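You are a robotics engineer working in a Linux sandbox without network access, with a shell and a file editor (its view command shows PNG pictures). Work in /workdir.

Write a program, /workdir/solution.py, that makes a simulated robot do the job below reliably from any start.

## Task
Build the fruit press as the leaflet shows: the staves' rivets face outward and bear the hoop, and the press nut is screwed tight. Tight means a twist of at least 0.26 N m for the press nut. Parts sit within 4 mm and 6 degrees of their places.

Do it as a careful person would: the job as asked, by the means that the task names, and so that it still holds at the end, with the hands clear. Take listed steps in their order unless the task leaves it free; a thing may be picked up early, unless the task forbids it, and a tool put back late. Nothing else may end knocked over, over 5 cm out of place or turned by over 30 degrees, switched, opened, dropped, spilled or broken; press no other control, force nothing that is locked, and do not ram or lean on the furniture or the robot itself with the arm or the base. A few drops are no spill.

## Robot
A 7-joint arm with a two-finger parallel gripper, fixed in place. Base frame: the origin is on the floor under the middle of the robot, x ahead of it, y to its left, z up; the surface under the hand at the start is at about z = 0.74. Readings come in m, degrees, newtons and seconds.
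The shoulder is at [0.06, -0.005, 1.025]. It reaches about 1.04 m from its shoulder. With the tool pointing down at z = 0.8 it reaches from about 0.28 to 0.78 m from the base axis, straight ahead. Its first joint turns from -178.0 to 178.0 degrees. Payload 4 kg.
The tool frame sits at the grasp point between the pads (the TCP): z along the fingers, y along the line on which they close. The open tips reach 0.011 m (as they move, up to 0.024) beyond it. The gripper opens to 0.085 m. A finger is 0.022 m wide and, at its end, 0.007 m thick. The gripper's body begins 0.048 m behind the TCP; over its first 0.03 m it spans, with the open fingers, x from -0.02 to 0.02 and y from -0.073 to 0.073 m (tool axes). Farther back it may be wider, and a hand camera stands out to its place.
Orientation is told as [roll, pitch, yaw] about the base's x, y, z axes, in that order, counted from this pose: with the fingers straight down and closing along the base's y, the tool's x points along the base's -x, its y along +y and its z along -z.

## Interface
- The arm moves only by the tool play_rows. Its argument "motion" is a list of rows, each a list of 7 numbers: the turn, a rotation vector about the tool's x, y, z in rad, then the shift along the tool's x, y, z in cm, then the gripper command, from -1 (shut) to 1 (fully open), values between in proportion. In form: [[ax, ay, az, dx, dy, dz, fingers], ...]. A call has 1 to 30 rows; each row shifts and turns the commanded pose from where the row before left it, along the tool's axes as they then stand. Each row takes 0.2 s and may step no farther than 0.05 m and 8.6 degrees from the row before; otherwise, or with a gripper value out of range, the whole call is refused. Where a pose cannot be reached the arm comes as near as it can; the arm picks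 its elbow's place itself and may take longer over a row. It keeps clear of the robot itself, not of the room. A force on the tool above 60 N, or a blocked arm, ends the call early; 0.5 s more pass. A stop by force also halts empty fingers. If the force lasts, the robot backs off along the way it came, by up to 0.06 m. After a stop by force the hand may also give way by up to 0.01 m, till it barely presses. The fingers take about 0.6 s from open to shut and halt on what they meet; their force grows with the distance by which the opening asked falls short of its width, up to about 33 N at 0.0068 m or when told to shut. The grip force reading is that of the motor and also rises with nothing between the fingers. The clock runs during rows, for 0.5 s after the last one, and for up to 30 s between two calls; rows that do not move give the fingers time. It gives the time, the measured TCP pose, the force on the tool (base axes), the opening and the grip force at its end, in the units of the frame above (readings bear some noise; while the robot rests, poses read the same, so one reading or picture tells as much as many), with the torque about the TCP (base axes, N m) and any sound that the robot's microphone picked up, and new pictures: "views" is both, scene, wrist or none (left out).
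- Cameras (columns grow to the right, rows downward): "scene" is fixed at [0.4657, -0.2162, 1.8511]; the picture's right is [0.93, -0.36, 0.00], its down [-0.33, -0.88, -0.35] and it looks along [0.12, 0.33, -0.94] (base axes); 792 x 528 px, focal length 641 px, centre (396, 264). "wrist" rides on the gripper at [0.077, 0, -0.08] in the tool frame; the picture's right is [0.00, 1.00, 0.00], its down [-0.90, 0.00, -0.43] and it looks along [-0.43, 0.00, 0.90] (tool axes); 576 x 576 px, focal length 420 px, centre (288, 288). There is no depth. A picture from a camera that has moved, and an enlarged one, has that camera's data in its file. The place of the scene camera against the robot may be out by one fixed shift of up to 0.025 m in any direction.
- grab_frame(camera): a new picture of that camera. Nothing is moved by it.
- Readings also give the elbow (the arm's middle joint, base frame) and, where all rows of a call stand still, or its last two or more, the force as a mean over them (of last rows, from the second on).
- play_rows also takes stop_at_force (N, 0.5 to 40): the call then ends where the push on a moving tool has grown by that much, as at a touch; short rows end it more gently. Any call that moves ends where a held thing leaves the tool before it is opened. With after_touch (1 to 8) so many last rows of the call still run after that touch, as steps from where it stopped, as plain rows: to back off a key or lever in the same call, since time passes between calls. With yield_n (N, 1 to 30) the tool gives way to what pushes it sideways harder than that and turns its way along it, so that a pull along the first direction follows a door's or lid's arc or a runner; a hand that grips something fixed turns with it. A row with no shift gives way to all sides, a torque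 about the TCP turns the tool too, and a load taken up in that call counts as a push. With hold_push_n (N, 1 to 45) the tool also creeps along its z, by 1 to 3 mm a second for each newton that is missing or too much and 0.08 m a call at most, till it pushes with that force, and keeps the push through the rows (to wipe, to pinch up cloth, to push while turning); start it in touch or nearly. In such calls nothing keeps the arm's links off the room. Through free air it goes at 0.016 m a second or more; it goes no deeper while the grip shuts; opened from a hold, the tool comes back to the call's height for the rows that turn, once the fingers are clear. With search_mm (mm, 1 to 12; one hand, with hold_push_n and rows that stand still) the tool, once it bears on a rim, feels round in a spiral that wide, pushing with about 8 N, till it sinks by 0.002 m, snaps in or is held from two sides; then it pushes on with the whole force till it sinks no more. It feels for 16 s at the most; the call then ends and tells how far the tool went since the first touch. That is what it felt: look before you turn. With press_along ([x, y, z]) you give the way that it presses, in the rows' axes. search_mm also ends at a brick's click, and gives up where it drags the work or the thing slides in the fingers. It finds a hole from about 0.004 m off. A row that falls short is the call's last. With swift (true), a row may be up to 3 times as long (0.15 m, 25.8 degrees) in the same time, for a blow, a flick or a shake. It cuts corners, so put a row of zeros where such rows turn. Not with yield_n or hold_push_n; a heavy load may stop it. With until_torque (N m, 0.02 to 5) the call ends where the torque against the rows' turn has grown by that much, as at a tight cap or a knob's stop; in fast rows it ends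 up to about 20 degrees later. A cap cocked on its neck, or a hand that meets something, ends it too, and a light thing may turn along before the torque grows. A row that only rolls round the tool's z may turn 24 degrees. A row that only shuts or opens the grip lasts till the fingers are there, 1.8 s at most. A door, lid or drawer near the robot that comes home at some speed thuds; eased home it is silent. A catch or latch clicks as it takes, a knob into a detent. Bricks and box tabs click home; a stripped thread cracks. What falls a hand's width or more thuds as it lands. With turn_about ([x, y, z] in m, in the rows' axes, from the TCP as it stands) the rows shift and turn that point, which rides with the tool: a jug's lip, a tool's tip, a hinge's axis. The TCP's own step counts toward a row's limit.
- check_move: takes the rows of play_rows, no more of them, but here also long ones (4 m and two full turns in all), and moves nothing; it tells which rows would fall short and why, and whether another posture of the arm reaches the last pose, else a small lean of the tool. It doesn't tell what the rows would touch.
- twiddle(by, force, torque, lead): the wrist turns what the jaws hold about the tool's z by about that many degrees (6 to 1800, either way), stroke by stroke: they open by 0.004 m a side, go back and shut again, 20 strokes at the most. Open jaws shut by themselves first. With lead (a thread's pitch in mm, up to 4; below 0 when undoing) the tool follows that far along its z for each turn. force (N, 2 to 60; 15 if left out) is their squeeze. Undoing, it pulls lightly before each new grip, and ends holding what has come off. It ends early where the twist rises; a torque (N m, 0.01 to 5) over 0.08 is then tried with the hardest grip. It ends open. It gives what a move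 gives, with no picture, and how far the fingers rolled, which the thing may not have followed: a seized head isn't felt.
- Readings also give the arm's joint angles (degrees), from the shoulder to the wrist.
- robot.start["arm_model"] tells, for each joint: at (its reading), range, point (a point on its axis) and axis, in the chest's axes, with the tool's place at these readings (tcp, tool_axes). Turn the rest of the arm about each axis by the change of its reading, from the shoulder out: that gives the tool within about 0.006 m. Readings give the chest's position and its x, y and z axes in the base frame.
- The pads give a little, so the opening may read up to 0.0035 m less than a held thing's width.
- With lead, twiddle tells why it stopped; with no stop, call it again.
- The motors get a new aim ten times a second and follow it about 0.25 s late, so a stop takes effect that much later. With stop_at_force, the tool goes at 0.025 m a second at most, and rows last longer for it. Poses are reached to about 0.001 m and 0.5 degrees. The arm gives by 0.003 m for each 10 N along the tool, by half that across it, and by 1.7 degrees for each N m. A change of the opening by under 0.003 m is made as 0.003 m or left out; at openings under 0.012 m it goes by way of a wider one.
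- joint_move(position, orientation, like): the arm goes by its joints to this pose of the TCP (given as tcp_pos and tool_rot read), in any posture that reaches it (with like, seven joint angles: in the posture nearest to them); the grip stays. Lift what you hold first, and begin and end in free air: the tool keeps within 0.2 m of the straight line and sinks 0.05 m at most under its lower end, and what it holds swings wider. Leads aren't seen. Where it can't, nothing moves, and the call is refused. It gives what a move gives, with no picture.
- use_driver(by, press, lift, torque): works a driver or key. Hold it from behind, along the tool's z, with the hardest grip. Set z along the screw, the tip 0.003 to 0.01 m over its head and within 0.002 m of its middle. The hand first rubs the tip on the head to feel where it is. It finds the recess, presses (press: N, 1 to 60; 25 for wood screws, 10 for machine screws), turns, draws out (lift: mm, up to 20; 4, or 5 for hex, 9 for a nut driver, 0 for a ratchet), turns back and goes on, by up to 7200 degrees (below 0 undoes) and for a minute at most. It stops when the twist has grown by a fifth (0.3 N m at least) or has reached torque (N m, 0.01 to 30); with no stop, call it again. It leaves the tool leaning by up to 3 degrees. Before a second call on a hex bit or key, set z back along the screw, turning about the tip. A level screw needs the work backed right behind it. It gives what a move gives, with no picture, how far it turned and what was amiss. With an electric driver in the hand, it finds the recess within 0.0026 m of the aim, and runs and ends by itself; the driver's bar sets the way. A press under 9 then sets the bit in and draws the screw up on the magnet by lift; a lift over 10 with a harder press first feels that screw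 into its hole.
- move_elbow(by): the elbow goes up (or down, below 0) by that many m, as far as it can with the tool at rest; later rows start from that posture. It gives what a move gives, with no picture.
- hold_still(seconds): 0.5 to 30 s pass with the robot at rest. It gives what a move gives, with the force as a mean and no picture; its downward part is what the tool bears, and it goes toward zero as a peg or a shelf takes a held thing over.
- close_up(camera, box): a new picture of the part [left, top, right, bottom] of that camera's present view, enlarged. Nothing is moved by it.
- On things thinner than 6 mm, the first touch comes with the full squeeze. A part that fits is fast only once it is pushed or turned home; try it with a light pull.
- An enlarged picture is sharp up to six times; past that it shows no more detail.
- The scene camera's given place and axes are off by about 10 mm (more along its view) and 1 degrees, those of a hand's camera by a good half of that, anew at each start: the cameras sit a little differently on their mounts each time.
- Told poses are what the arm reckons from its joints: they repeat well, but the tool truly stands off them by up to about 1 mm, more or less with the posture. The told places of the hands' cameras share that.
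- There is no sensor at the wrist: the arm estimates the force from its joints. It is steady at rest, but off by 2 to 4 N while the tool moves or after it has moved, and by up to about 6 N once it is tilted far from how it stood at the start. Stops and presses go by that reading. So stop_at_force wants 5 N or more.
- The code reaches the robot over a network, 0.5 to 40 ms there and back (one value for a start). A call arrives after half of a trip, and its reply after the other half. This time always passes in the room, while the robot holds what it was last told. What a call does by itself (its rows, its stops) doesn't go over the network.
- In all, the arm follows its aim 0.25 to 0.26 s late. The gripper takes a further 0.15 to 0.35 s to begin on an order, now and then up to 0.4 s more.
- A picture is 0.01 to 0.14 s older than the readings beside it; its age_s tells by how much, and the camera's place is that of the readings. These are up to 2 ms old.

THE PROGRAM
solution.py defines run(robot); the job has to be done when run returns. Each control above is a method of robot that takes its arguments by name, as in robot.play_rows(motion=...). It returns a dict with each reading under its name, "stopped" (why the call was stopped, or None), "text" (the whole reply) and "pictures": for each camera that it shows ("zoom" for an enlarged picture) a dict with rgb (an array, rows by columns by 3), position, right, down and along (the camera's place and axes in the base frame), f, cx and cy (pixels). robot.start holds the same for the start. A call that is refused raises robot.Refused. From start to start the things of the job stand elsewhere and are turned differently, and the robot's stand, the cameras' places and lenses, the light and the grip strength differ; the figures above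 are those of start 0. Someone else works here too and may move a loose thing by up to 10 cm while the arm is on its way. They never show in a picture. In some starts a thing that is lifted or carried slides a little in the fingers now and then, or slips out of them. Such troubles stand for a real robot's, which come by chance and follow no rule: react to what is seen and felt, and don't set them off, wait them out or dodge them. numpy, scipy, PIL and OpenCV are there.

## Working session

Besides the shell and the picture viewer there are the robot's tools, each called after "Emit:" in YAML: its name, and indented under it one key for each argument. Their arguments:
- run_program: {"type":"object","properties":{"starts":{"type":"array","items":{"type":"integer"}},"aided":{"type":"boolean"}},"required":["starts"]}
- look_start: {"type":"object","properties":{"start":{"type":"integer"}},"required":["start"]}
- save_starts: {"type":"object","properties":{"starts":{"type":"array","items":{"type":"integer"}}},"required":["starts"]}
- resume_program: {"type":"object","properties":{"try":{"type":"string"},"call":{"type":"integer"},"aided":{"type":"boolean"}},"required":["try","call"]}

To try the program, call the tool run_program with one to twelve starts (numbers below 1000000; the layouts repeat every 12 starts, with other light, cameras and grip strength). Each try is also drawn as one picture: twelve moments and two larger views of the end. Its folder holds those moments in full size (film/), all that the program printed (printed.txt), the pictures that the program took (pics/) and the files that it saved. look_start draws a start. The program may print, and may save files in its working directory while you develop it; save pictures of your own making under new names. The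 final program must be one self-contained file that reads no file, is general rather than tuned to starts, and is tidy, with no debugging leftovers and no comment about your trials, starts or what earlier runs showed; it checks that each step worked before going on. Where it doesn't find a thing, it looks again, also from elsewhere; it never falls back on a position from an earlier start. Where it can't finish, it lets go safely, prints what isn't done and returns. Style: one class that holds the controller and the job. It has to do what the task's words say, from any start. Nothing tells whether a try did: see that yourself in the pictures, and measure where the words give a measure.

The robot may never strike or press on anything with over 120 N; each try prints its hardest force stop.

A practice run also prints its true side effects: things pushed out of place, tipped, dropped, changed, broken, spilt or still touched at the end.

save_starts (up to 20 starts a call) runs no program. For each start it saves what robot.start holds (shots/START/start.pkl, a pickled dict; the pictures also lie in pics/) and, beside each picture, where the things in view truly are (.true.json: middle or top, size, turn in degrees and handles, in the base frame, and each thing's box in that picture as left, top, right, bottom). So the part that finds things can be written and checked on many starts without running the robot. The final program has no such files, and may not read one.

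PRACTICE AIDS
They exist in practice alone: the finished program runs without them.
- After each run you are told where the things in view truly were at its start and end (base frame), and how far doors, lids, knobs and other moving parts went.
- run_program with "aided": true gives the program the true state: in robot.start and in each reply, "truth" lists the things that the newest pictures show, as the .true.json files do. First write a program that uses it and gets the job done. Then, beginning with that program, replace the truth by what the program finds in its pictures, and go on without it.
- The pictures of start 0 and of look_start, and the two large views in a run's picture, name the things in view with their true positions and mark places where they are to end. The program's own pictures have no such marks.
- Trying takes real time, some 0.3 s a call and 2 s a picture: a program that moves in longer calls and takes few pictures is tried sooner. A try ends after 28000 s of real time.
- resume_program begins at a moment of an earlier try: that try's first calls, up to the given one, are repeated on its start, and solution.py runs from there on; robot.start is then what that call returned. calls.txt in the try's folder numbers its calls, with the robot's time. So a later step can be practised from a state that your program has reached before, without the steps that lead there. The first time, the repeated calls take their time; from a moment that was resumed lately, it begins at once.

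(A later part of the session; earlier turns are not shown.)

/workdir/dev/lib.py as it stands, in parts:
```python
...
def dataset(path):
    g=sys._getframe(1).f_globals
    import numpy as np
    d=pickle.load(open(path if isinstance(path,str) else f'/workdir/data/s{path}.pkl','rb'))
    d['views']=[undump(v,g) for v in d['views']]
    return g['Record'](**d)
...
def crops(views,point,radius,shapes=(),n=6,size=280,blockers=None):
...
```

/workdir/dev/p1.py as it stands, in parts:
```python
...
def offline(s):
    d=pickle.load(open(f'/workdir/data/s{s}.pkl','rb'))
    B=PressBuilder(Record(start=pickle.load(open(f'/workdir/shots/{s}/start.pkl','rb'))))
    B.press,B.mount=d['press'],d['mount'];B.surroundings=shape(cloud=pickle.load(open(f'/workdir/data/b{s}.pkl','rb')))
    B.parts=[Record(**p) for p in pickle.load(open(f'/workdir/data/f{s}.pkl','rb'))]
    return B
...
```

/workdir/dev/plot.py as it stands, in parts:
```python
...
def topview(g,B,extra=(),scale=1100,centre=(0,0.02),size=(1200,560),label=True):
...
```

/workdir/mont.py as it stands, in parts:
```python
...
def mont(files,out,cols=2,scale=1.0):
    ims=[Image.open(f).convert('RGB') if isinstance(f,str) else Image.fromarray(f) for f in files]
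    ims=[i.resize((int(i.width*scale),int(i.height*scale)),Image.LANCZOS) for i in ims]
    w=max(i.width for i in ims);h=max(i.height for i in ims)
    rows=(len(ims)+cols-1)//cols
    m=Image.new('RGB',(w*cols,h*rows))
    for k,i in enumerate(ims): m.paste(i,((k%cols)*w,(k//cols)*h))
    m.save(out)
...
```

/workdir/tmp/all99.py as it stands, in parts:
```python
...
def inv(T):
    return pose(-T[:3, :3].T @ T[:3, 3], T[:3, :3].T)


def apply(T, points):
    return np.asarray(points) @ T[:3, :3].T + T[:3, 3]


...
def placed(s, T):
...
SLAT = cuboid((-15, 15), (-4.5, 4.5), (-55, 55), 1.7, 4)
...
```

```bash
cd /workdir; cat src/36_parts.py
```

```text
def board_tint(views, press):
    """The log colour of the bare grey board."""
    spots = apply(press, [(x, y, BOARD) for x in steps(0.42, 0.02) for y in steps(0.14, 0.02) if np.hypot(x, y) > 0.13])
    seen = [(view, project(view, spots)[0]) for view in views]
    return np.median(np.concatenate([sample(view.light, pixels[in_sight(view, pixels)]) for view, pixels in seen]), 0)


def in_sight(view, pixels, margin=2):
    return within(view, pixels, margin) & (sample(hand_mask(view), pixels) > 0)


def showing(views, point, most=12):
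    """The views that have the point in sight, the sharpest first."""
    scales = []
    for view in views:
        pixel, depth = project(view, point[None])
        scales.append((view.f / depth * in_sight(view, pixel, 10))[0])
    return [views[k] for k in np.argsort(scales)[::-1][:most] if scales[k] > 0]


def finish_mask(view, finish):
    """Where a view shows this finish."""
    if finish not in view.maps:
        red, green, blue = np.moveaxis(cv2.GaussianBlur(view.light, (0, 0), 0.8) - view.grey, 2, 0)
        warm, yellow = red - green, green - blue
        if finish == 'dotted':
            grey = view.light.mean(2)
            size = int(view.f * 0.017) // 2 * 2 + 1
            strokes = [np.ones((1, size)), np.ones((size, 1)), np.eye(size - 2), np.eye(size - 2)[::-1]]
            pit = np.min([cv2.morphologyEx(grey, cv2.MORPH_BLACKHAT, k.astype(np.uint8)) for k in strokes], 0)
            dots = (pit > 0.1) & (pit >= cv2.dilate(pit, np.ones((3, 3), np.uint8))) & (warm < 0.36)
            mask = cv2.boxFilter(dots.astype(np.float32), -1, (3 * size, 3 * size), normalize=False) > 2.5
        else:
            mask = {'pale wood': (warm > 0.12) & (warm < 0.45) & (yellow > 0.17) & (green > -1.15),
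                    'brown wood': (warm > 0.24) & (warm < 0.56) & (yellow > 0.14) & (green < -0.1),
                    'wood': (warm > 0.1) & (yellow > 0.1), 'red': warm > 0.44,
                    'iron': (np.abs(warm) < 0.17) & (np.abs(yellow) < 0.17) & (green < -0.3),
                    'brass': (warm > 0.06) & (warm < 0.36) & (yellow > 0.22)}[finish]
        view.maps[finish] = mask.astype(np.uint8)
    return view.maps[finish]


def likeness(finish, views, points, blockers=None, trust=0.0):
    """For each row of points, the share of their sightings that show this finish."""
    total, count = np.full(len(points), float(trust)), np.full(len(points), 1e-3 + trust)
    for view in views:
        rows = np.flatnonzero(within(view, project(view, points.mean(1))[0], -60))
        pixels = project(view, points[rows])[0]
        seen = in_sight(view, pixels)
        if blockers is not None:
            seen[seen] = ~hidden(points[rows][seen], view.eye[:3, 3], blockers)
        total[rows] += (sample(finish_mask(view, finish), pixels) * seen).sum(1)
        count[rows] += seen.sum(1)
    return total / count


def segments(view, press):
    """The straight edges of a view that lie over the table: the rays to their ends and the normals of their planes."""
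    if 'segments' not in view.maps:
        found = cv2.createLineSegmentDetector(cv2.LSD_REFINE_STD, 0.8, 0.6, 1.0).detect(np.ascontiguousarray(view.rgb[..., 0]))[0]
        ends = np.zeros((0, 2, 2)) if found is None else found.reshape(-1, 2, 2).astype(float)
        middles, along = ends.mean(1), ends[:, 1] - ends[:, 0]
        spots = on_level(view, middles, press[2, 3] + BOARD)
        length = np.linalg.norm(along, axis=1) * project(view, spots)[1] / view.f
        local = apply(inv(press), spots)
        keep = (length > 0.013) & (sample(hand_mask(view), middles) > 0) & (np.abs(local[:, :2] - (0, 0.07)) < (0.75, 0.36)).all(1)
        across = unit(along[:, ::-1] * (1, -1)) * 2.5
        sides = sample(view.light, np.stack([middles + across, middles - across]))
        keep &= (sides[..., 0] - sides[..., 2]).max(0) > 0.35
        ends = rays(view, ends[keep])
        view.maps['segments'] = ends, unit(np.cross(ends[:, 0], ends[:, 1]))
    return view.maps['segments']


def crossings(a, b, press):
    """The lines in space, as pairs of ends, that an edge of the view a and one of the view b may both show."""
    (ends_a, planes_a), (ends_b, planes_b) = segments(a, press), segments(b, press)
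    from_a, from_b = a.eye[:3, 3], b.eye[:3, 3]
    depths = (planes_b @ (from_b - from_a)) / (ends_a @ planes_b.T + 1e-12)
    heights = from_a[2] + depths * ends_a[..., 2:] - press[2, 3]
    fine = ((heights > TABLE - 12 * MM) & (heights < 0.1)).all(1) & (np.abs(planes_a @ planes_b.T) < 0.96)
    i, j = np.nonzero(fine)
    line = from_a + depths[i, :, j][..., None] * ends_a[i]
    other = from_b + ends_b[j] * ((planes_a[i] @ (from_a - from_b))[:, None] / (dot(ends_b[j], planes_a[i, None]) + 1e-12))[..., None]
    length, way = np.linalg.norm(line[:, 1] - line[:, 0], axis=1), unit(line[:, 1] - line[:, 0])
    low, high = np.sort(dot(other - line[:, :1], way[:, None]), 1).T
    shared, whole = np.minimum(high, length) - np.maximum(low, 0), np.maximum(high, length) - np.minimum(low, 0)
    keep = (shared > 0.014) & (shared > 0.55 * whole) & (whole < 0.12)
    span = np.c_[np.minimum(low, 0), np.maximum(high, length)]
    return (line[:, :1] + span[..., None] * way[:, None])[keep]


def mean_support(views, points, tangents, tolerance, facing=None):
    """Edge support over all views for each row of points; facing(eye) tells which of them can be seen from there."""
    total, count = np.zeros(len(points)), np.full(len(points), 0.8 * points.shape[1])
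    for view in views:
        rows = np.flatnonzero(within(view, project(view, points.mean(1))[0], -30))
        if len(rows):
            value, seen = support(view, points[rows], tangents[rows], tolerance)
            weight = seen if facing is None else seen * facing(view.eye[:3, 3], rows)
            total[rows] += (value * weight).sum(1)
            count[rows] += weight.sum(1)
    return total / count


def lines_in_space(views, press, known, most):
    """The best supported straight edges that are not those of the known shapes."""
    lines = np.concatenate([np.zeros((0, 2, 3))] + [crossings(a, b, press) for a, b in itertools.combinations(views, 2)])
    if not len(lines):
        return []
    way, length = unit(lines[:, 1] - lines[:, 0]), np.linalg.norm(lines[:, 1] - lines[:, 0], axis=1)
    points = lines[:, :1] + (lines[:, 1:] - lines[:, :1]) * np.linspace(0.08, 0.92, 5)[:, None]
    apart_from_known = cKDTree(known.cloud).query(points, distance_upper_bound=4.5 * MM)[0]
    keep = np.isinf(apart_from_known).mean(1) > 0.3
    lines, way, length, points = lines[keep], way[keep], length[keep], points[keep]
    worth = mean_support(views, points, np.broadcast_to(way[:, None], points.shape), 0.8 * MM)
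    worth = worth * (worth > 0.17) * np.sqrt(length)
    chosen = []
    while len(chosen) < most and len(worth) and worth.max() > 0:
        k = np.argmax(worth)
        chosen.append(lines[k])
        offset = lines - lines[k].mean(0)
        along = offset @ way[k]
        beside = np.linalg.norm(offset - along[..., None] * way[k], axis=2).max(1)
        worth[(beside < 4 * MM) & (np.abs(along.mean(1)) < 0.5 * length[k] + 0.25 * length)] = 0
    return chosen


def box_support(views, centres, axes, half, tolerance):
    """Edge support of many boxes of one size; the rows of axes are each box's own axes."""
    spots, ways, faces = [], [], []
    for k, i, j in itertools.product(range(3), (-1, 1), (-1, 1)):
        n1, n2 = i * np.eye(3)[(k + 1) % 3], j * np.eye(3)[(k + 2) % 3]
        count = int(np.clip(round(half[k] / 0.011), 1, 4))
        for along in (np.arange(count) + 0.5) / count * 2 - 1:
            spots.append((n1 + n2) * (half - 0.4 * MM) + np.eye(3)[k] * half * along)
            ways.append(np.eye(3)[k])
            faces.append((n1, n2))
    spots, faces = np.array(spots), np.array(faces)

    def facing(eye, rows):
        look = unit((axes[rows] @ (eye - centres[rows])[..., None])[..., 0])
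        return np.maximum(look @ faces[:, 0].T, look @ faces[:, 1].T) > 0.15

    return mean_support(views, centres[:, None] + spots @ axes, np.array(ways) @ axes, tolerance, facing)


def boxes_on(line, half, edges, press):
    """Centres and axes of the boxes above the ground that have the line as part of an edge along one of the given axes."""
    way, length = unit(line[1] - line[0]), np.linalg.norm(line[1] - line[0])
    level = unit(np.cross(way, Z if abs(way[2]) < 0.9 else X))
    centres, axes = [np.zeros((0, 3))], [np.zeros((0, 3, 3))]
    for k in edges:
        spare = 2 * half[k] - length
        if -8 * MM < spare < 1.45 * half[k]:
            slides = np.linspace(-spare / 2, spare / 2, 1 if spare < 5 * MM else 2 if spare < 12 * MM else 4)
            roll, hand, slide = (g.reshape(-1, 1) for g in np.meshgrid(np.arange(24) * np.pi / 12, (-1, 1), slides))
            first = level * np.cos(roll) + np.cross(way, level) * np.sin(roll)
            second = np.cross(way, first)
            centres.append(line.mean(0) + way * slide + first * half[(k + 1) % 3] + hand * second * half[(k + 2) % 3])
            axes.append(np.roll(np.stack([np.broadcast_to(way, first.shape), first, second], 1), k, 1))
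    centres, axes = np.concatenate(centres), np.concatenate(axes)
    tips = centres[:, None] + (np.array(list(itertools.product((-1, 1), repeat=3))) * half) @ axes
    lowest = np.where(apply(inv(press), tips)[..., 1] > TABLE_FRONT, tips[..., 2] - press[2, 3] - TABLE, 0).min(1)
    keep = (lowest > -5 * MM) & (lowest < 0.085) & (centres[:, 2] > ground(press, centres))
    return centres[keep], axes[keep]


def peaks(places, scores, radius, most):
    """Indices of the best scores, no two of them from places nearer than the radius, and not too many from one spot."""
    scores, chosen = scores.copy(), []
    while len(chosen) < most and len(scores) and scores.max() > 0:
        chosen.append(np.argmax(scores))
        away = np.linalg.norm(places - places[chosen[-1]], axis=1)
        scores *= (away >= radius) * np.where(away < 0.035, 0.88, 1.0)
    return chosen


def box_guesses(kind, lines, views, press, most):
    """Likely poses of staves or blocks along the lines."""
    half = SHAPES[kind].boxes[0, 12:] + 0.7 * MM
    options = [boxes_on(line, half, (2,) if kind == 'stave' else (0, 1, 2), press) for line in lines]
    centres, axes = (np.concatenate(column) for column in zip((np.zeros((0, 3)), np.zeros((0, 3, 3))), *options))
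    alike = likeness(FINISHES[kind], views, centres[:, None] + CORES[kind] @ axes)
    centres, axes, alike = centres[alike > 0.4], axes[alike > 0.4], alike[alike > 0.4]
    scores = box_support(views, centres, axes, half, 1.0 * MM) * alike
    return [pose(centres[k], axes[k].T) for k in peaks(centres, scores * (scores > 0.1), 5 * MM, most)]


def climb(s, T, views, blockers, tilt, reach):
    """Improves the pose of a shape by trying many small changes, ever finer."""
    chance = np.random.default_rng(0)
    for share in (1.0, 0.7, 0.45, 0.3, 0.2):
        twists = chance.uniform(-1, 1, (300, 6)) * share * np.array([tilt, tilt, tilt, reach, reach, 1.5 * reach])
        twists[0], twists[1:60, :3] = 0, 0
        T, _ = best_of(s, T, views, twists, max(1.0 * MM, 0.45 * share * reach), blockers)
    return T


def round_guesses(kind, cells, views, press, blockers, most):
    """Likely poses of a round part that stands or lies on one of the cells."""
    s = SHAPES[kind]
    body = shape(wire=s.wire[:len(s.wire) - len(MARKS.get(kind, shape()).wire)], rods=s.rods[:1], drums=s.drums[:2])
    cells = np.c_[cells[:, :2], ground(press, cells)]
    cells = cells[likeness(FINISHES[kind], views, cells[:, None] + CORES[kind][:4] * (1, 1, 0) + 0.012 * Z) > 0.28]
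    lying = np.arange(12) * np.pi / 12 if kind == 'drain tube' else []
    options = []
    for R, extra in itertools.product([np.eye(4)] + [turn(Z, a) @ turn(Y, np.pi / 2) for a in lying], (0, 0.008, 0.017)):
        here = placed(body, R)
        points, tangents, _ = outline(here, 9.0 * Z)
        keep = np.flatnonzero(~hidden(points, 9.0 * Z, here))
        keep = keep[np.linspace(0, len(keep) - 1, 20).astype(int)]
        centres = cells + (extra - apply(R, s.cloud)[:, 2].min()) * Z
        scores = mean_support(views, centres[:, None] + points[keep], np.broadcast_to(tangents[keep], (len(cells), 20, 3)), 2 * MM)
        best = np.argsort(-scores)[:300]
        scores = scores[best] * likeness(FINISHES[kind], views, centres[best, None] + apply(R, CORES[kind]))
        options += [(scores[k], shift(*centres[best[k]]) @ R) for k in peaks(centres[best], scores, 0.02, most)]
    guesses = []
    for k in peaks(np.array([T[:3, 3] for _, T in options]), np.array([score for score, _ in options]), 0.012, most):
        T = options[k][1]
        near = showing(views, T[:3, 3], 9)
        if kind != 'press nut':
            T = climb(body, T, near, blockers, min(0.45, 0.013 / np.linalg.norm(body.wire[:, :3], axis=1).max()), 0.006)
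        if kind in MARKS:
            spins = np.c_[np.outer(rad(np.arange(0, 180, 2.5)), T[:3, 2]), np.zeros((72, 3))]
            T, _ = best_of(MARKS[kind], T, near, spins, (2.5 if kind == 'press nut' else 1.2) * MM)
        if kind == 'press nut':
            T = climb(MARKS[kind], T, near, blockers, 0.2, 0.008) @ shift(z=NUT_BAR)
            rolls = [T @ turn(X, a) @ shift(z=-NUT_BAR) for a in np.arange(24) * np.pi / 12]
            guesses += sorted(rolls, key=lambda T: -rate(body, T, near, twist_grid(), 1.5 * MM)[0])[:3]
        else:
            guesses.append(T)
    return guesses


def body_of(kind):
    """A part as far as it can be fitted without knowing which end of it is which."""
    return SLAT if kind == 'stave' else SHAPES[kind]


def edge_credit(kind, T, views, blockers, trust=0.0):
    """How well the edges in the views bear out a part at this pose, from 0 to 1; trust is the credit if none is in sight.

    Either end of a stave counts for much."""
    here = placed(only(body_of(kind), 'wire', 'rods', 'balls', 'boxes', 'drums'), T)
    pulls = [edge_pulls(here, view, 0.8 * MM, blockers) for view in views]
    points, _, misses, clear = (np.concatenate(column) for column in zip(*pulls))
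    values = np.minimum(clear / 0.45, 1) * np.exp(-0.5 * (misses / (0.7 * MM)) ** 2)
    total = (values.sum() + 12 * trust) / (len(values) + 12)
    if kind == 'stave':
        along = (points - T[:3, 3]) @ T[:3, 2]
        ends = [(values[end].sum() + 5 * total) / (end.sum() + 6) for end in (along > 0.0535, along < -0.0535)]
        total = 0.5 * total + 0.3 * min(ends) + 0.2 * max(ends)
    return total


def credit(kind, T, views, blockers):
    """The same, if the colour is right too."""
    return edge_credit(kind, T, views, blockers) * min(1.0, likeness(FINISHES[kind], views, apply(T, CORES[kind])[None], blockers)[0] / 0.8)


def neighbours_of(T, views, blockers):
    """Other poses of a stave that share edges with this one: slid along its length, or across by one side."""
    ends = shape(wire=SLAT.wire[np.abs(SLAT.wire[:, 5]) < 0.5], boxes=SLAT.boxes)
    slid, _ = best_of(ends, T, views, np.c_[np.zeros((61, 3)), np.outer(steps(0.045, 0.0015), T[:3, 2])], 0.8 * MM, blockers)
    rolls = [slid @ shift(x) @ turn(Z, a) @ shift(-x) for x in (-0.015, 0.015) for a in rad([-14, 14])]
    return [slid, slid @ shift(y=0.007), slid @ shift(y=-0.007)] + rolls


def gap_between(kind, T, solids):
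    """From a part to the nearest of the solids; below zero where they overlap."""
    points = apply(T, body_of(kind).cloud)
    far = np.linalg.norm(solids.boxes[:, :3] - T[:3, 3], axis=1) - np.linalg.norm(solids.boxes[:, 12:], axis=1)
    near = shape(boxes=solids.boxes[far < 0.11], drums=solids.drums)
    return distances(points, near).min()


# The ways round that a stave may be, for all that its outline tells.
FLIPS = [np.eye(4), turn(Z, np.pi), turn(X, np.pi), turn(Y, np.pi)]


def rivet_places(T, beyond=MM):
    return np.array([apply(T @ flip, RIVET + beyond * Y) for flip in FLIPS])


def read_rivet(stave, views, known):
    """Adds up what the views show for and against each way round of a stave, and turns its pose the likeliest way."""
    heads, slat = rivet_places(stave.T), placed(only(SLAT, 'boxes'), stave.T)
    solids, signs = join(only(known, 'boxes', 'drums'), slat), stave.signs.copy()
    for view in views:
        eye, (pixels, depth) = view.eye[:3, 3], project(view, heads)
        red, green, _ = (sample(view.light, pixels) - view.grey).T
        seen = in_sight(view, pixels) & ~hidden(heads, eye, solids, -1.5 * MM)
        on_wood = hidden(heads + 0.03 * unit(heads - eye), eye, slat, 1.5 * MM)
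        signs += seen * np.clip(0.3 / depth, 1, 1.5) * np.clip(np.minimum((-0.5 - green) / 0.25, (0.2 - red + green) / 0.1), -1.5, on_wood)
    gaps = distances(rivet_places(stave.T, 3 * MM), known)
    best = np.argmax(signs + 0.4 * (np.abs(gaps) < 1.5 * MM) - np.clip(-gaps / MM - 1.5, 0, 1.2) + [0.1, 0, 0, 0])
    stave.T, stave.signs = stave.T @ FLIPS[best], np.clip(signs[np.arange(4) ^ best], -5, 5)
    stave.sure = signs[best] > max(2.5 + stave.signs[1:].max(), -0.5)


def candidate(kind, T, views, known, reaches=(2.5, 1.5, 1.0, 0.8)):
    """A part fitted to the views from the pose T."""
    near = showing(views, T[:3, 3]) or views
    T, _ = fit(body_of(kind), T, near, reaches, known)
    return Record(kind=kind, T=T, views=near, credit=credit(kind, T, near, known), signs=np.zeros(4), sure=kind != 'stave',
                  fitted=False, inspected=False, moves=0, setbacks=0, searches=0)


def guided(kind, T):
    """Whether a part at this pose in the press's frame is in a rack's slot or on the spindle or pegs."""
    guides = np.array({'stave': RACK_SLOTS, 'block': [(0, 32), (0, -32)], 'hoop': np.zeros((0, 2))}.get(kind, [(0, 0)])) * MM
    return abs(T[2, 2]) > 0.98 and np.linalg.norm(guides - T[:2, 3], axis=1).min(initial=1) < 6 * MM


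def detect(views, press, known, wanted, centre, reach, hints=()):
    """The parts that the views show within reach (along, across the board) of the centre, at most so many of each kind.

    known: the shapes that are not looked for; hints: parts as they were last known, which may have moved only a little."""
    middle = apply(inv(press), centre)
    cells = apply(press, [(middle[0] + x, middle[1] + y, 0) for x in steps(reach[0], 0.004) for y in steps(reach[1], 0.004)])
    lines = lines_in_space(views, press, known, 260) if wanted.get('stave') or wanted.get('block') else []
    options, found = [], []
    for hint in hints:
        near = showing(views, hint.T[:3, 3], 8)
        starts = [hint.T] + [climb(body_of(hint.kind), shift(z=z) @ hint.T, near, known, 0.2, 0.008) for z in (-0.012, 0, 0.012)]
        options += [candidate(hint.kind, T, views, known) for T in starts]
    for kind, count in wanted.items():
        if count and kind in ('stave', 'block'):
            guesses = box_guesses(kind, lines, views, press, 24 + 10 * count)
        else:
            guesses = round_guesses(kind, cells, views, press, known, 5) if count else []
        options += [candidate(kind, T, views, known) for T in guesses]

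    def worth(o):
        place, gap = apply(inv(press), o.T[:3, 3]), gap_between(o.kind, o.T, known)
        if (np.abs(place - middle)[:2] > reach).any() or place[1] < TABLE_FRONT or len(o.views) < 2:
            return 0
        if gap < -2.8 * MM and not guided(o.kind, inv(press) @ o.T):
            return 0
        return o.credit * (wanted[o.kind] > sum(p.kind == o.kind for p in found)) * np.interp(gap, (3 * MM, 12 * MM), (1, 0.65))

    while options:
        values = [worth(o) for o in options]
        best = options[int(np.argmax(values))]
        options = [o for o, value in zip(options, values) if value and o is not best]
        for _ in range(2 if best.kind == 'stave' else 0):
            best = max([best] + [candidate('stave', T, views, known) for T in neighbours_of(best.T, best.views, known)], key=worth)
        if worth(best) < 0.38:
            break
        found.append(best)
        known = join(known, placed(body_of(best.kind), best.T))
        for o in options:
            if apart(o.T, best.T)[0] < 0.13 and worth(o):
                o.credit = credit(o.kind, o.T, o.views, known)
    for part in found:
        if part.kind == 'stave':
            read_rivet(part, part.views, known)
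    return found


def backdrop(views, press):
    """Walls round whatever large thing stands on the table behind the board, such as the leaflet."""
    spots = apply(press, np.stack(np.meshgrid(steps(0.8, 0.01), 0.33 + steps(0.15, 0.01), [TABLE], indexing='ij'), -1)[:, :, 0])
    bare = likeness('pale wood', views, spots.reshape(-1, 1, 3)).reshape(spots.shape[:2]) > 0.4
    taken = cv2.morphologyEx((~bare).astype(np.uint8), cv2.MORPH_CLOSE, np.ones((3, 3), np.uint8))
    taken = cv2.morphologyEx(taken, cv2.MORPH_OPEN, np.ones((11, 9), np.uint8), borderType=cv2.BORDER_CONSTANT, borderValue=0)
    taken = cv2.dilate(taken, np.ones((3, 3), np.uint8))
    walls = spots[taken > cv2.erode(taken, np.ones((3, 3), np.uint8), borderType=cv2.BORDER_CONSTANT, borderValue=0)]
    return shape(cloud=np.concatenate([walls + z * Z for z in np.arange(0.005, 0.31, 0.015)] + [spots[::2, ::2][taken[::2, ::2] > 0] + 0.3 * Z]))
```

```bash
cat /tmp/bash_jobs.1000/1e2753335980/stdout
```

```text
0 57s 18 th!!4 0.63 0.62?!!2/18 0.61? 0.64? dr!!3 0.60? 0.59? wa!!3 0.58?!!3/0 0.56? 0.55? ho!!3 0.52?!!2/16
1 58s 18 0.74? 0.73? 0.73 0.71? 0.70 0.72? 0.67? 0.66? 0.62? 0.56?
2 49s 18 0.74? 0.71? 0.71 0.71? 0.69 0.64? 0.63?!!1/20 0.60 0.62? 0.58?
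3 51s 18 0.70 0.67? 0.65? 0.63? 0.63 0.63? 0.62? 0.62? 0.56?!!2/26 0.56?
4 56s 18 0.78 0.79? 0.77? 0.76?!!1/42 0.76? 0.75 0.68? 0.64 0.61? 0.67
5 52s 18 0.80? 0.76? 0.76? 0.74? 0.73 0.71 0.68? 0.73 0.65? 0.52
6 52s 18 0.72? 0.71? 0.70? 0.67? 0.66? 0.64? 0.62? 0.56? 0.56 0.52?
7 55s 18 0.76 0.75 0.75 0.74?!!1/34 0.73 0.72 0.71? 0.68? 0.67? 0.62?
8 48s 18 0.75 0.73? 0.68 0.69 0.64? 0.61 0.60? 0.59? 0.69? 0.49
9 50s 18 0.80 0.74? 0.79?!!0/24 0.75?!!0/6 0.71? 0.70? 0.70? 0.70?!!6/0 0.67? 0.63?
10 55s 18 0.72? 0.69 0.68? 0.67 0.66? 0.65? 0.63? 0.63? 0.62 0.60?
11 49s 18 0.73? 0.71? 0.66 0.64 0.63? 0.63? 0.60 0.55? 0.52? 0.63
0 33 80s #13 stave>flat c5.5 w30 g4 l25/26S 5s | #10 stave>flat ROUGH c2.7 w42 g7 l0/0 17s
1 31 52s #12 stave>rack c4.2 w30 g7 l40/45 3s | #17 drag [28.  1.  0.] l20 9s | #17 stave>flat ROUGH c5.5 w32 g4 l35/35 2s
2 30 44s #15 stave>rack c4.4 w30 g7 l17/60S 2s | #6 stave>rack c4.0 w9 g7 l30/60 1s
3 30 50s 
4 30 54s #15 drag [-0.  7.  0.] l0 5s | #15 stave>flat ROUGH c4.6 w66 g7 l0/0 4s
5 30 51s #15 stave>flat c4.5 w30 g7 l50/41 4s | #11 stave>flat ROUGH c5.6 w30 g4 l35/35 4s | #17 stave>flat ROUGH c6.3 w70 g7 l35/35 3s
6 36 94s #10 stave>flat c4.5 w30 g4 l35/34 3s | #5 drag [-0. -7.  0.] l0 17s | #5 stave>flat c4.6 w30 g4 l26/26 5s | #9 block>flat ROUGH c3.1 w54 g7 l20/20 3s
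7 26 33s #10 stave>flat c4.5 w30 g4 l45/45S 3s
8 28 43s #14 stave>flat ROUGH c3.4 w32 g7 l20/20 5s | #17 stave>flat ROUGH c5.2 w70 g7 l0/0 3s
9 32 62s #15 stave>flat ROUGH c2.7 w32 g7 l0/0 5s | #16 stave>flat ROUGH c3.2 w58 g7 l20/20 4s
10 29 42s #14 stave>flat ROUGH c3.6 w36 g4 l20/20 3s
11 30 48s #13 drag [-3.  6.  0.] l20 3s | #13 stave>flat c6.2 w30 g7 l42/45S 2s
```

```bash
cd /workdir/dev; cat plot.py lib.py; cat pv.py | head -40
```

```text
import numpy as np,cv2
def topview(g,B,extra=(),scale=1100,centre=(0,0.02),size=(1200,560),label=True):
    im=np.full((size[1],size[0],3),255,np.uint8);Pi=g['inv'](B.press)
    def px(p):
        q=g['apply'](Pi,p);return np.c_[size[0]/2+(q[:,0]-centre[0])*scale,size[1]/2-(q[:,1]-centre[1])*scale],q[:,2]
    def draw(s,col=None):
        if not len(s.wire):return
        a,z=px(s.wire[:,:3]-s.wire[:,3:6]*.002);b,_=px(s.wire[:,:3]+s.wire[:,3:6]*.002)
        for p,q,h in zip(a,b,z):
            t=np.clip((h+.069)/.05,0,1);c=col or (int(255*t),int(120*(1-abs(2*t-1))),int(255*(1-t)))
            cv2.line(im,tuple((p*16).astype(int).tolist()),tuple((q*16).astype(int).tolist()),c,1,cv2.LINE_AA,4)
    draw(g['placed'](g['PRESS'],B.press),(170,170,170))
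    for i,p in enumerate(B.parts):
        draw(g['placed'](g['SHAPES'][p.kind],p.T))
        if label: cv2.putText(im,str(i)+('' if p.sure else '?'),tuple(px(p.T[None,:3,3])[0][0].astype(int).tolist()),0,.5,(0,0,0),2)
    for s in extra: draw(s,(0,160,0))
    for r in (.78,.9):
        c,_=px(np.zeros((1,3)));cv2.circle(im,tuple(c[0].astype(int).tolist()),int(r*scale),(0,200,200),1)
    return im
import glob,pickle,sys,time
def load(upto='99'):
    g=sys._getframe(1).f_globals
    import os
    txt=''.join(open(f).read() for f in sorted(glob.glob('/workdir/src/*.py')) if f.split('/')[-1][:2]<=upto)
    f=f'/workdir/tmp/all{upto}.py';open(f+str(os.getpid()),'w').write(txt);os.replace(f+str(os.getpid()),f)
    exec(compile(txt,f,'exec'),g)
def mont(ims,out,cols=3,scale=1.):
    sys.path.insert(0,'/workdir'); import mont as m; m.mont(ims,out,cols,scale)
def dataset(path):
    g=sys._getframe(1).f_globals
    import numpy as np
    d=pickle.load(open(path if isinstance(path,str) else f'/workdir/data/s{path}.pkl','rb'))
    d['views']=[undump(v,g) for v in d['views']]
    return g['Record'](**d)
def undump(v,g):
    view=g['make_view'](dict(rgb=v['rgb'],f=v['f'],cx=v['centre'][0]+.5,cy=v['centre'][1]+.5),v['eye'],g['Record'](**v['hand']))
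    view.tool=v['tool'];return view
NAMES={'press stave':'stave','pressing block':'block','press hoop':'hoop','pressing plate':'plate','brass washer':'washer'}
def truths(d):
    import numpy as np
    return [(NAMES.get(t['name'],t['name']),np.array(t['centre']),t) for t in d.truth]
def crops(views,point,radius,shapes=(),n=6,size=280,blockers=None):
    g=sys._getframe(1).f_globals;import numpy as np,cv2
    out=[]
    for v in g['showing'](views,point,n):
        px,dep=g['project'](v,point);k=size/(2*radius*v.f/dep)
        M=np.array([[k,0,size/2-k*px[0]],[0,k,size/2-k*px[1]]])
        im=cv2.warpAffine(v.rgb,M,(size,size),flags=cv2.INTER_CUBIC)
        for j,s in enumerate(shapes):
            t=g['trace'](s,v,blockers)
            for p in t.pixels: cv2.circle(im,tuple(int(x*16) for x in M@np.r_[p,1]),14,[(0,255,0),(0,128,255),(255,0,255),(255,255,0)][j%4],-1,cv2.LINE_AA,4)
        out.append(im)
    return out+[np.zeros((size,size,3),np.uint8)]*(n-len(out))
from lib import *
load('99');exec(open('/workdir/dev/harness.py').read());LOG=lambda *a:None
import glob
def rundir(r): return glob.glob(f'/workdir/runs/{int(r):03d}_*')[0] if str(r).isdigit() else glob.glob(f'/workdir/runs/{r}*')[0]
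def shot(r,n):
    v,d,truth=pickle.load(open(f'{rundir(r)}/ck/p{n}.pkl','rb'));B=restore(d);B.truth=truth;return undumpview(v),B
def overlay(v,shapes,k=1.0,blockers=None):
    im=cv2.resize(v.rgb,None,fx=k,fy=k,interpolation=cv2.INTER_CUBIC)
    for j,s in enumerate(shapes):
        if not len(s.wire):continue
        t=trace(s,v,blockers)
        for p in t.pixels: cv2.circle(im,tuple(int((x+.5)*k*16-8) for x in p),14,[(0,255,0),(0,128,255),(255,0,255),(255,255,0)][j%4],-1,cv2.LINE_AA,4)
    return im
if __name__=='__main__':
    ims=[]
    for n in sys.argv[2:]:
        v,B=shot(sys.argv[1],n)
        H=placed(SHAPES[B.held.kind],v.tool@B.held.in_hand) if B.held else shape()
        im=overlay(v,[join(*[placed(SHAPES[p.kind],p.T) for p in B.parts if p is not B.held]),placed(PRESS,B.press),H],1.0,join(B.world(),H));cv2.putText(im,n,(5,20),0,.7,(255,255,255),2);ims.append(im)
    mont(ims,'/workdir/tmp/pv.png',min(3,len(ims)))
```

```bash
cd /workdir/dev; cat > k1.py <<'E'
from p1 import *
import plot
ims=[]
for a in sys.argv[1:]:
    s,i=map(int,a.split(':'))
    B=offline(s);d=dataset(s);p=B.parts[i];c=apply(inv(B.press),p.T[:3,3])
    print(s,i,p.kind,np.round(c*1000),'r',np.hypot(*p.T[:2,3]).round(3),'axis',np.round(B.press[:3,:3].T@p.T[:3,2],2),'face',np.round(B.press[:3,:3].T@p.T[:3,1],2),p.sure)
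    ims+=[plot.topview(globals(),B,scale=1500,centre=c[:2],size=(360,360))]+crops(d.views,p.T[:3,3],.1,[placed(SLAT,p.T)],3,360)
mont(ims,'/workdir/tmp/m.png',4)
E
python3 k1.py 1:17 4:15 6:5 11:13
```

```text
1 17 stave [-81. 176. -58.] r 0.777 axis [1.   0.02 0.01] face [ 0.02 -0.43 -0.9 ] False
4 15 stave [-362.   36.  -49.] r 0.686 axis [1.   0.01 0.08] face [ 0.08 -0.01 -1.  ] False
6 5 stave [-322.   44.  -49.] r 0.653 axis [ 1.   -0.04  0.08] face [ 0.08  0.05 -1.  ] False
11 13 stave [-99.   4. -49.] r 0.542 axis [ 0.26  0.96 -0.06] face [-0.08  0.09  0.99] True
```

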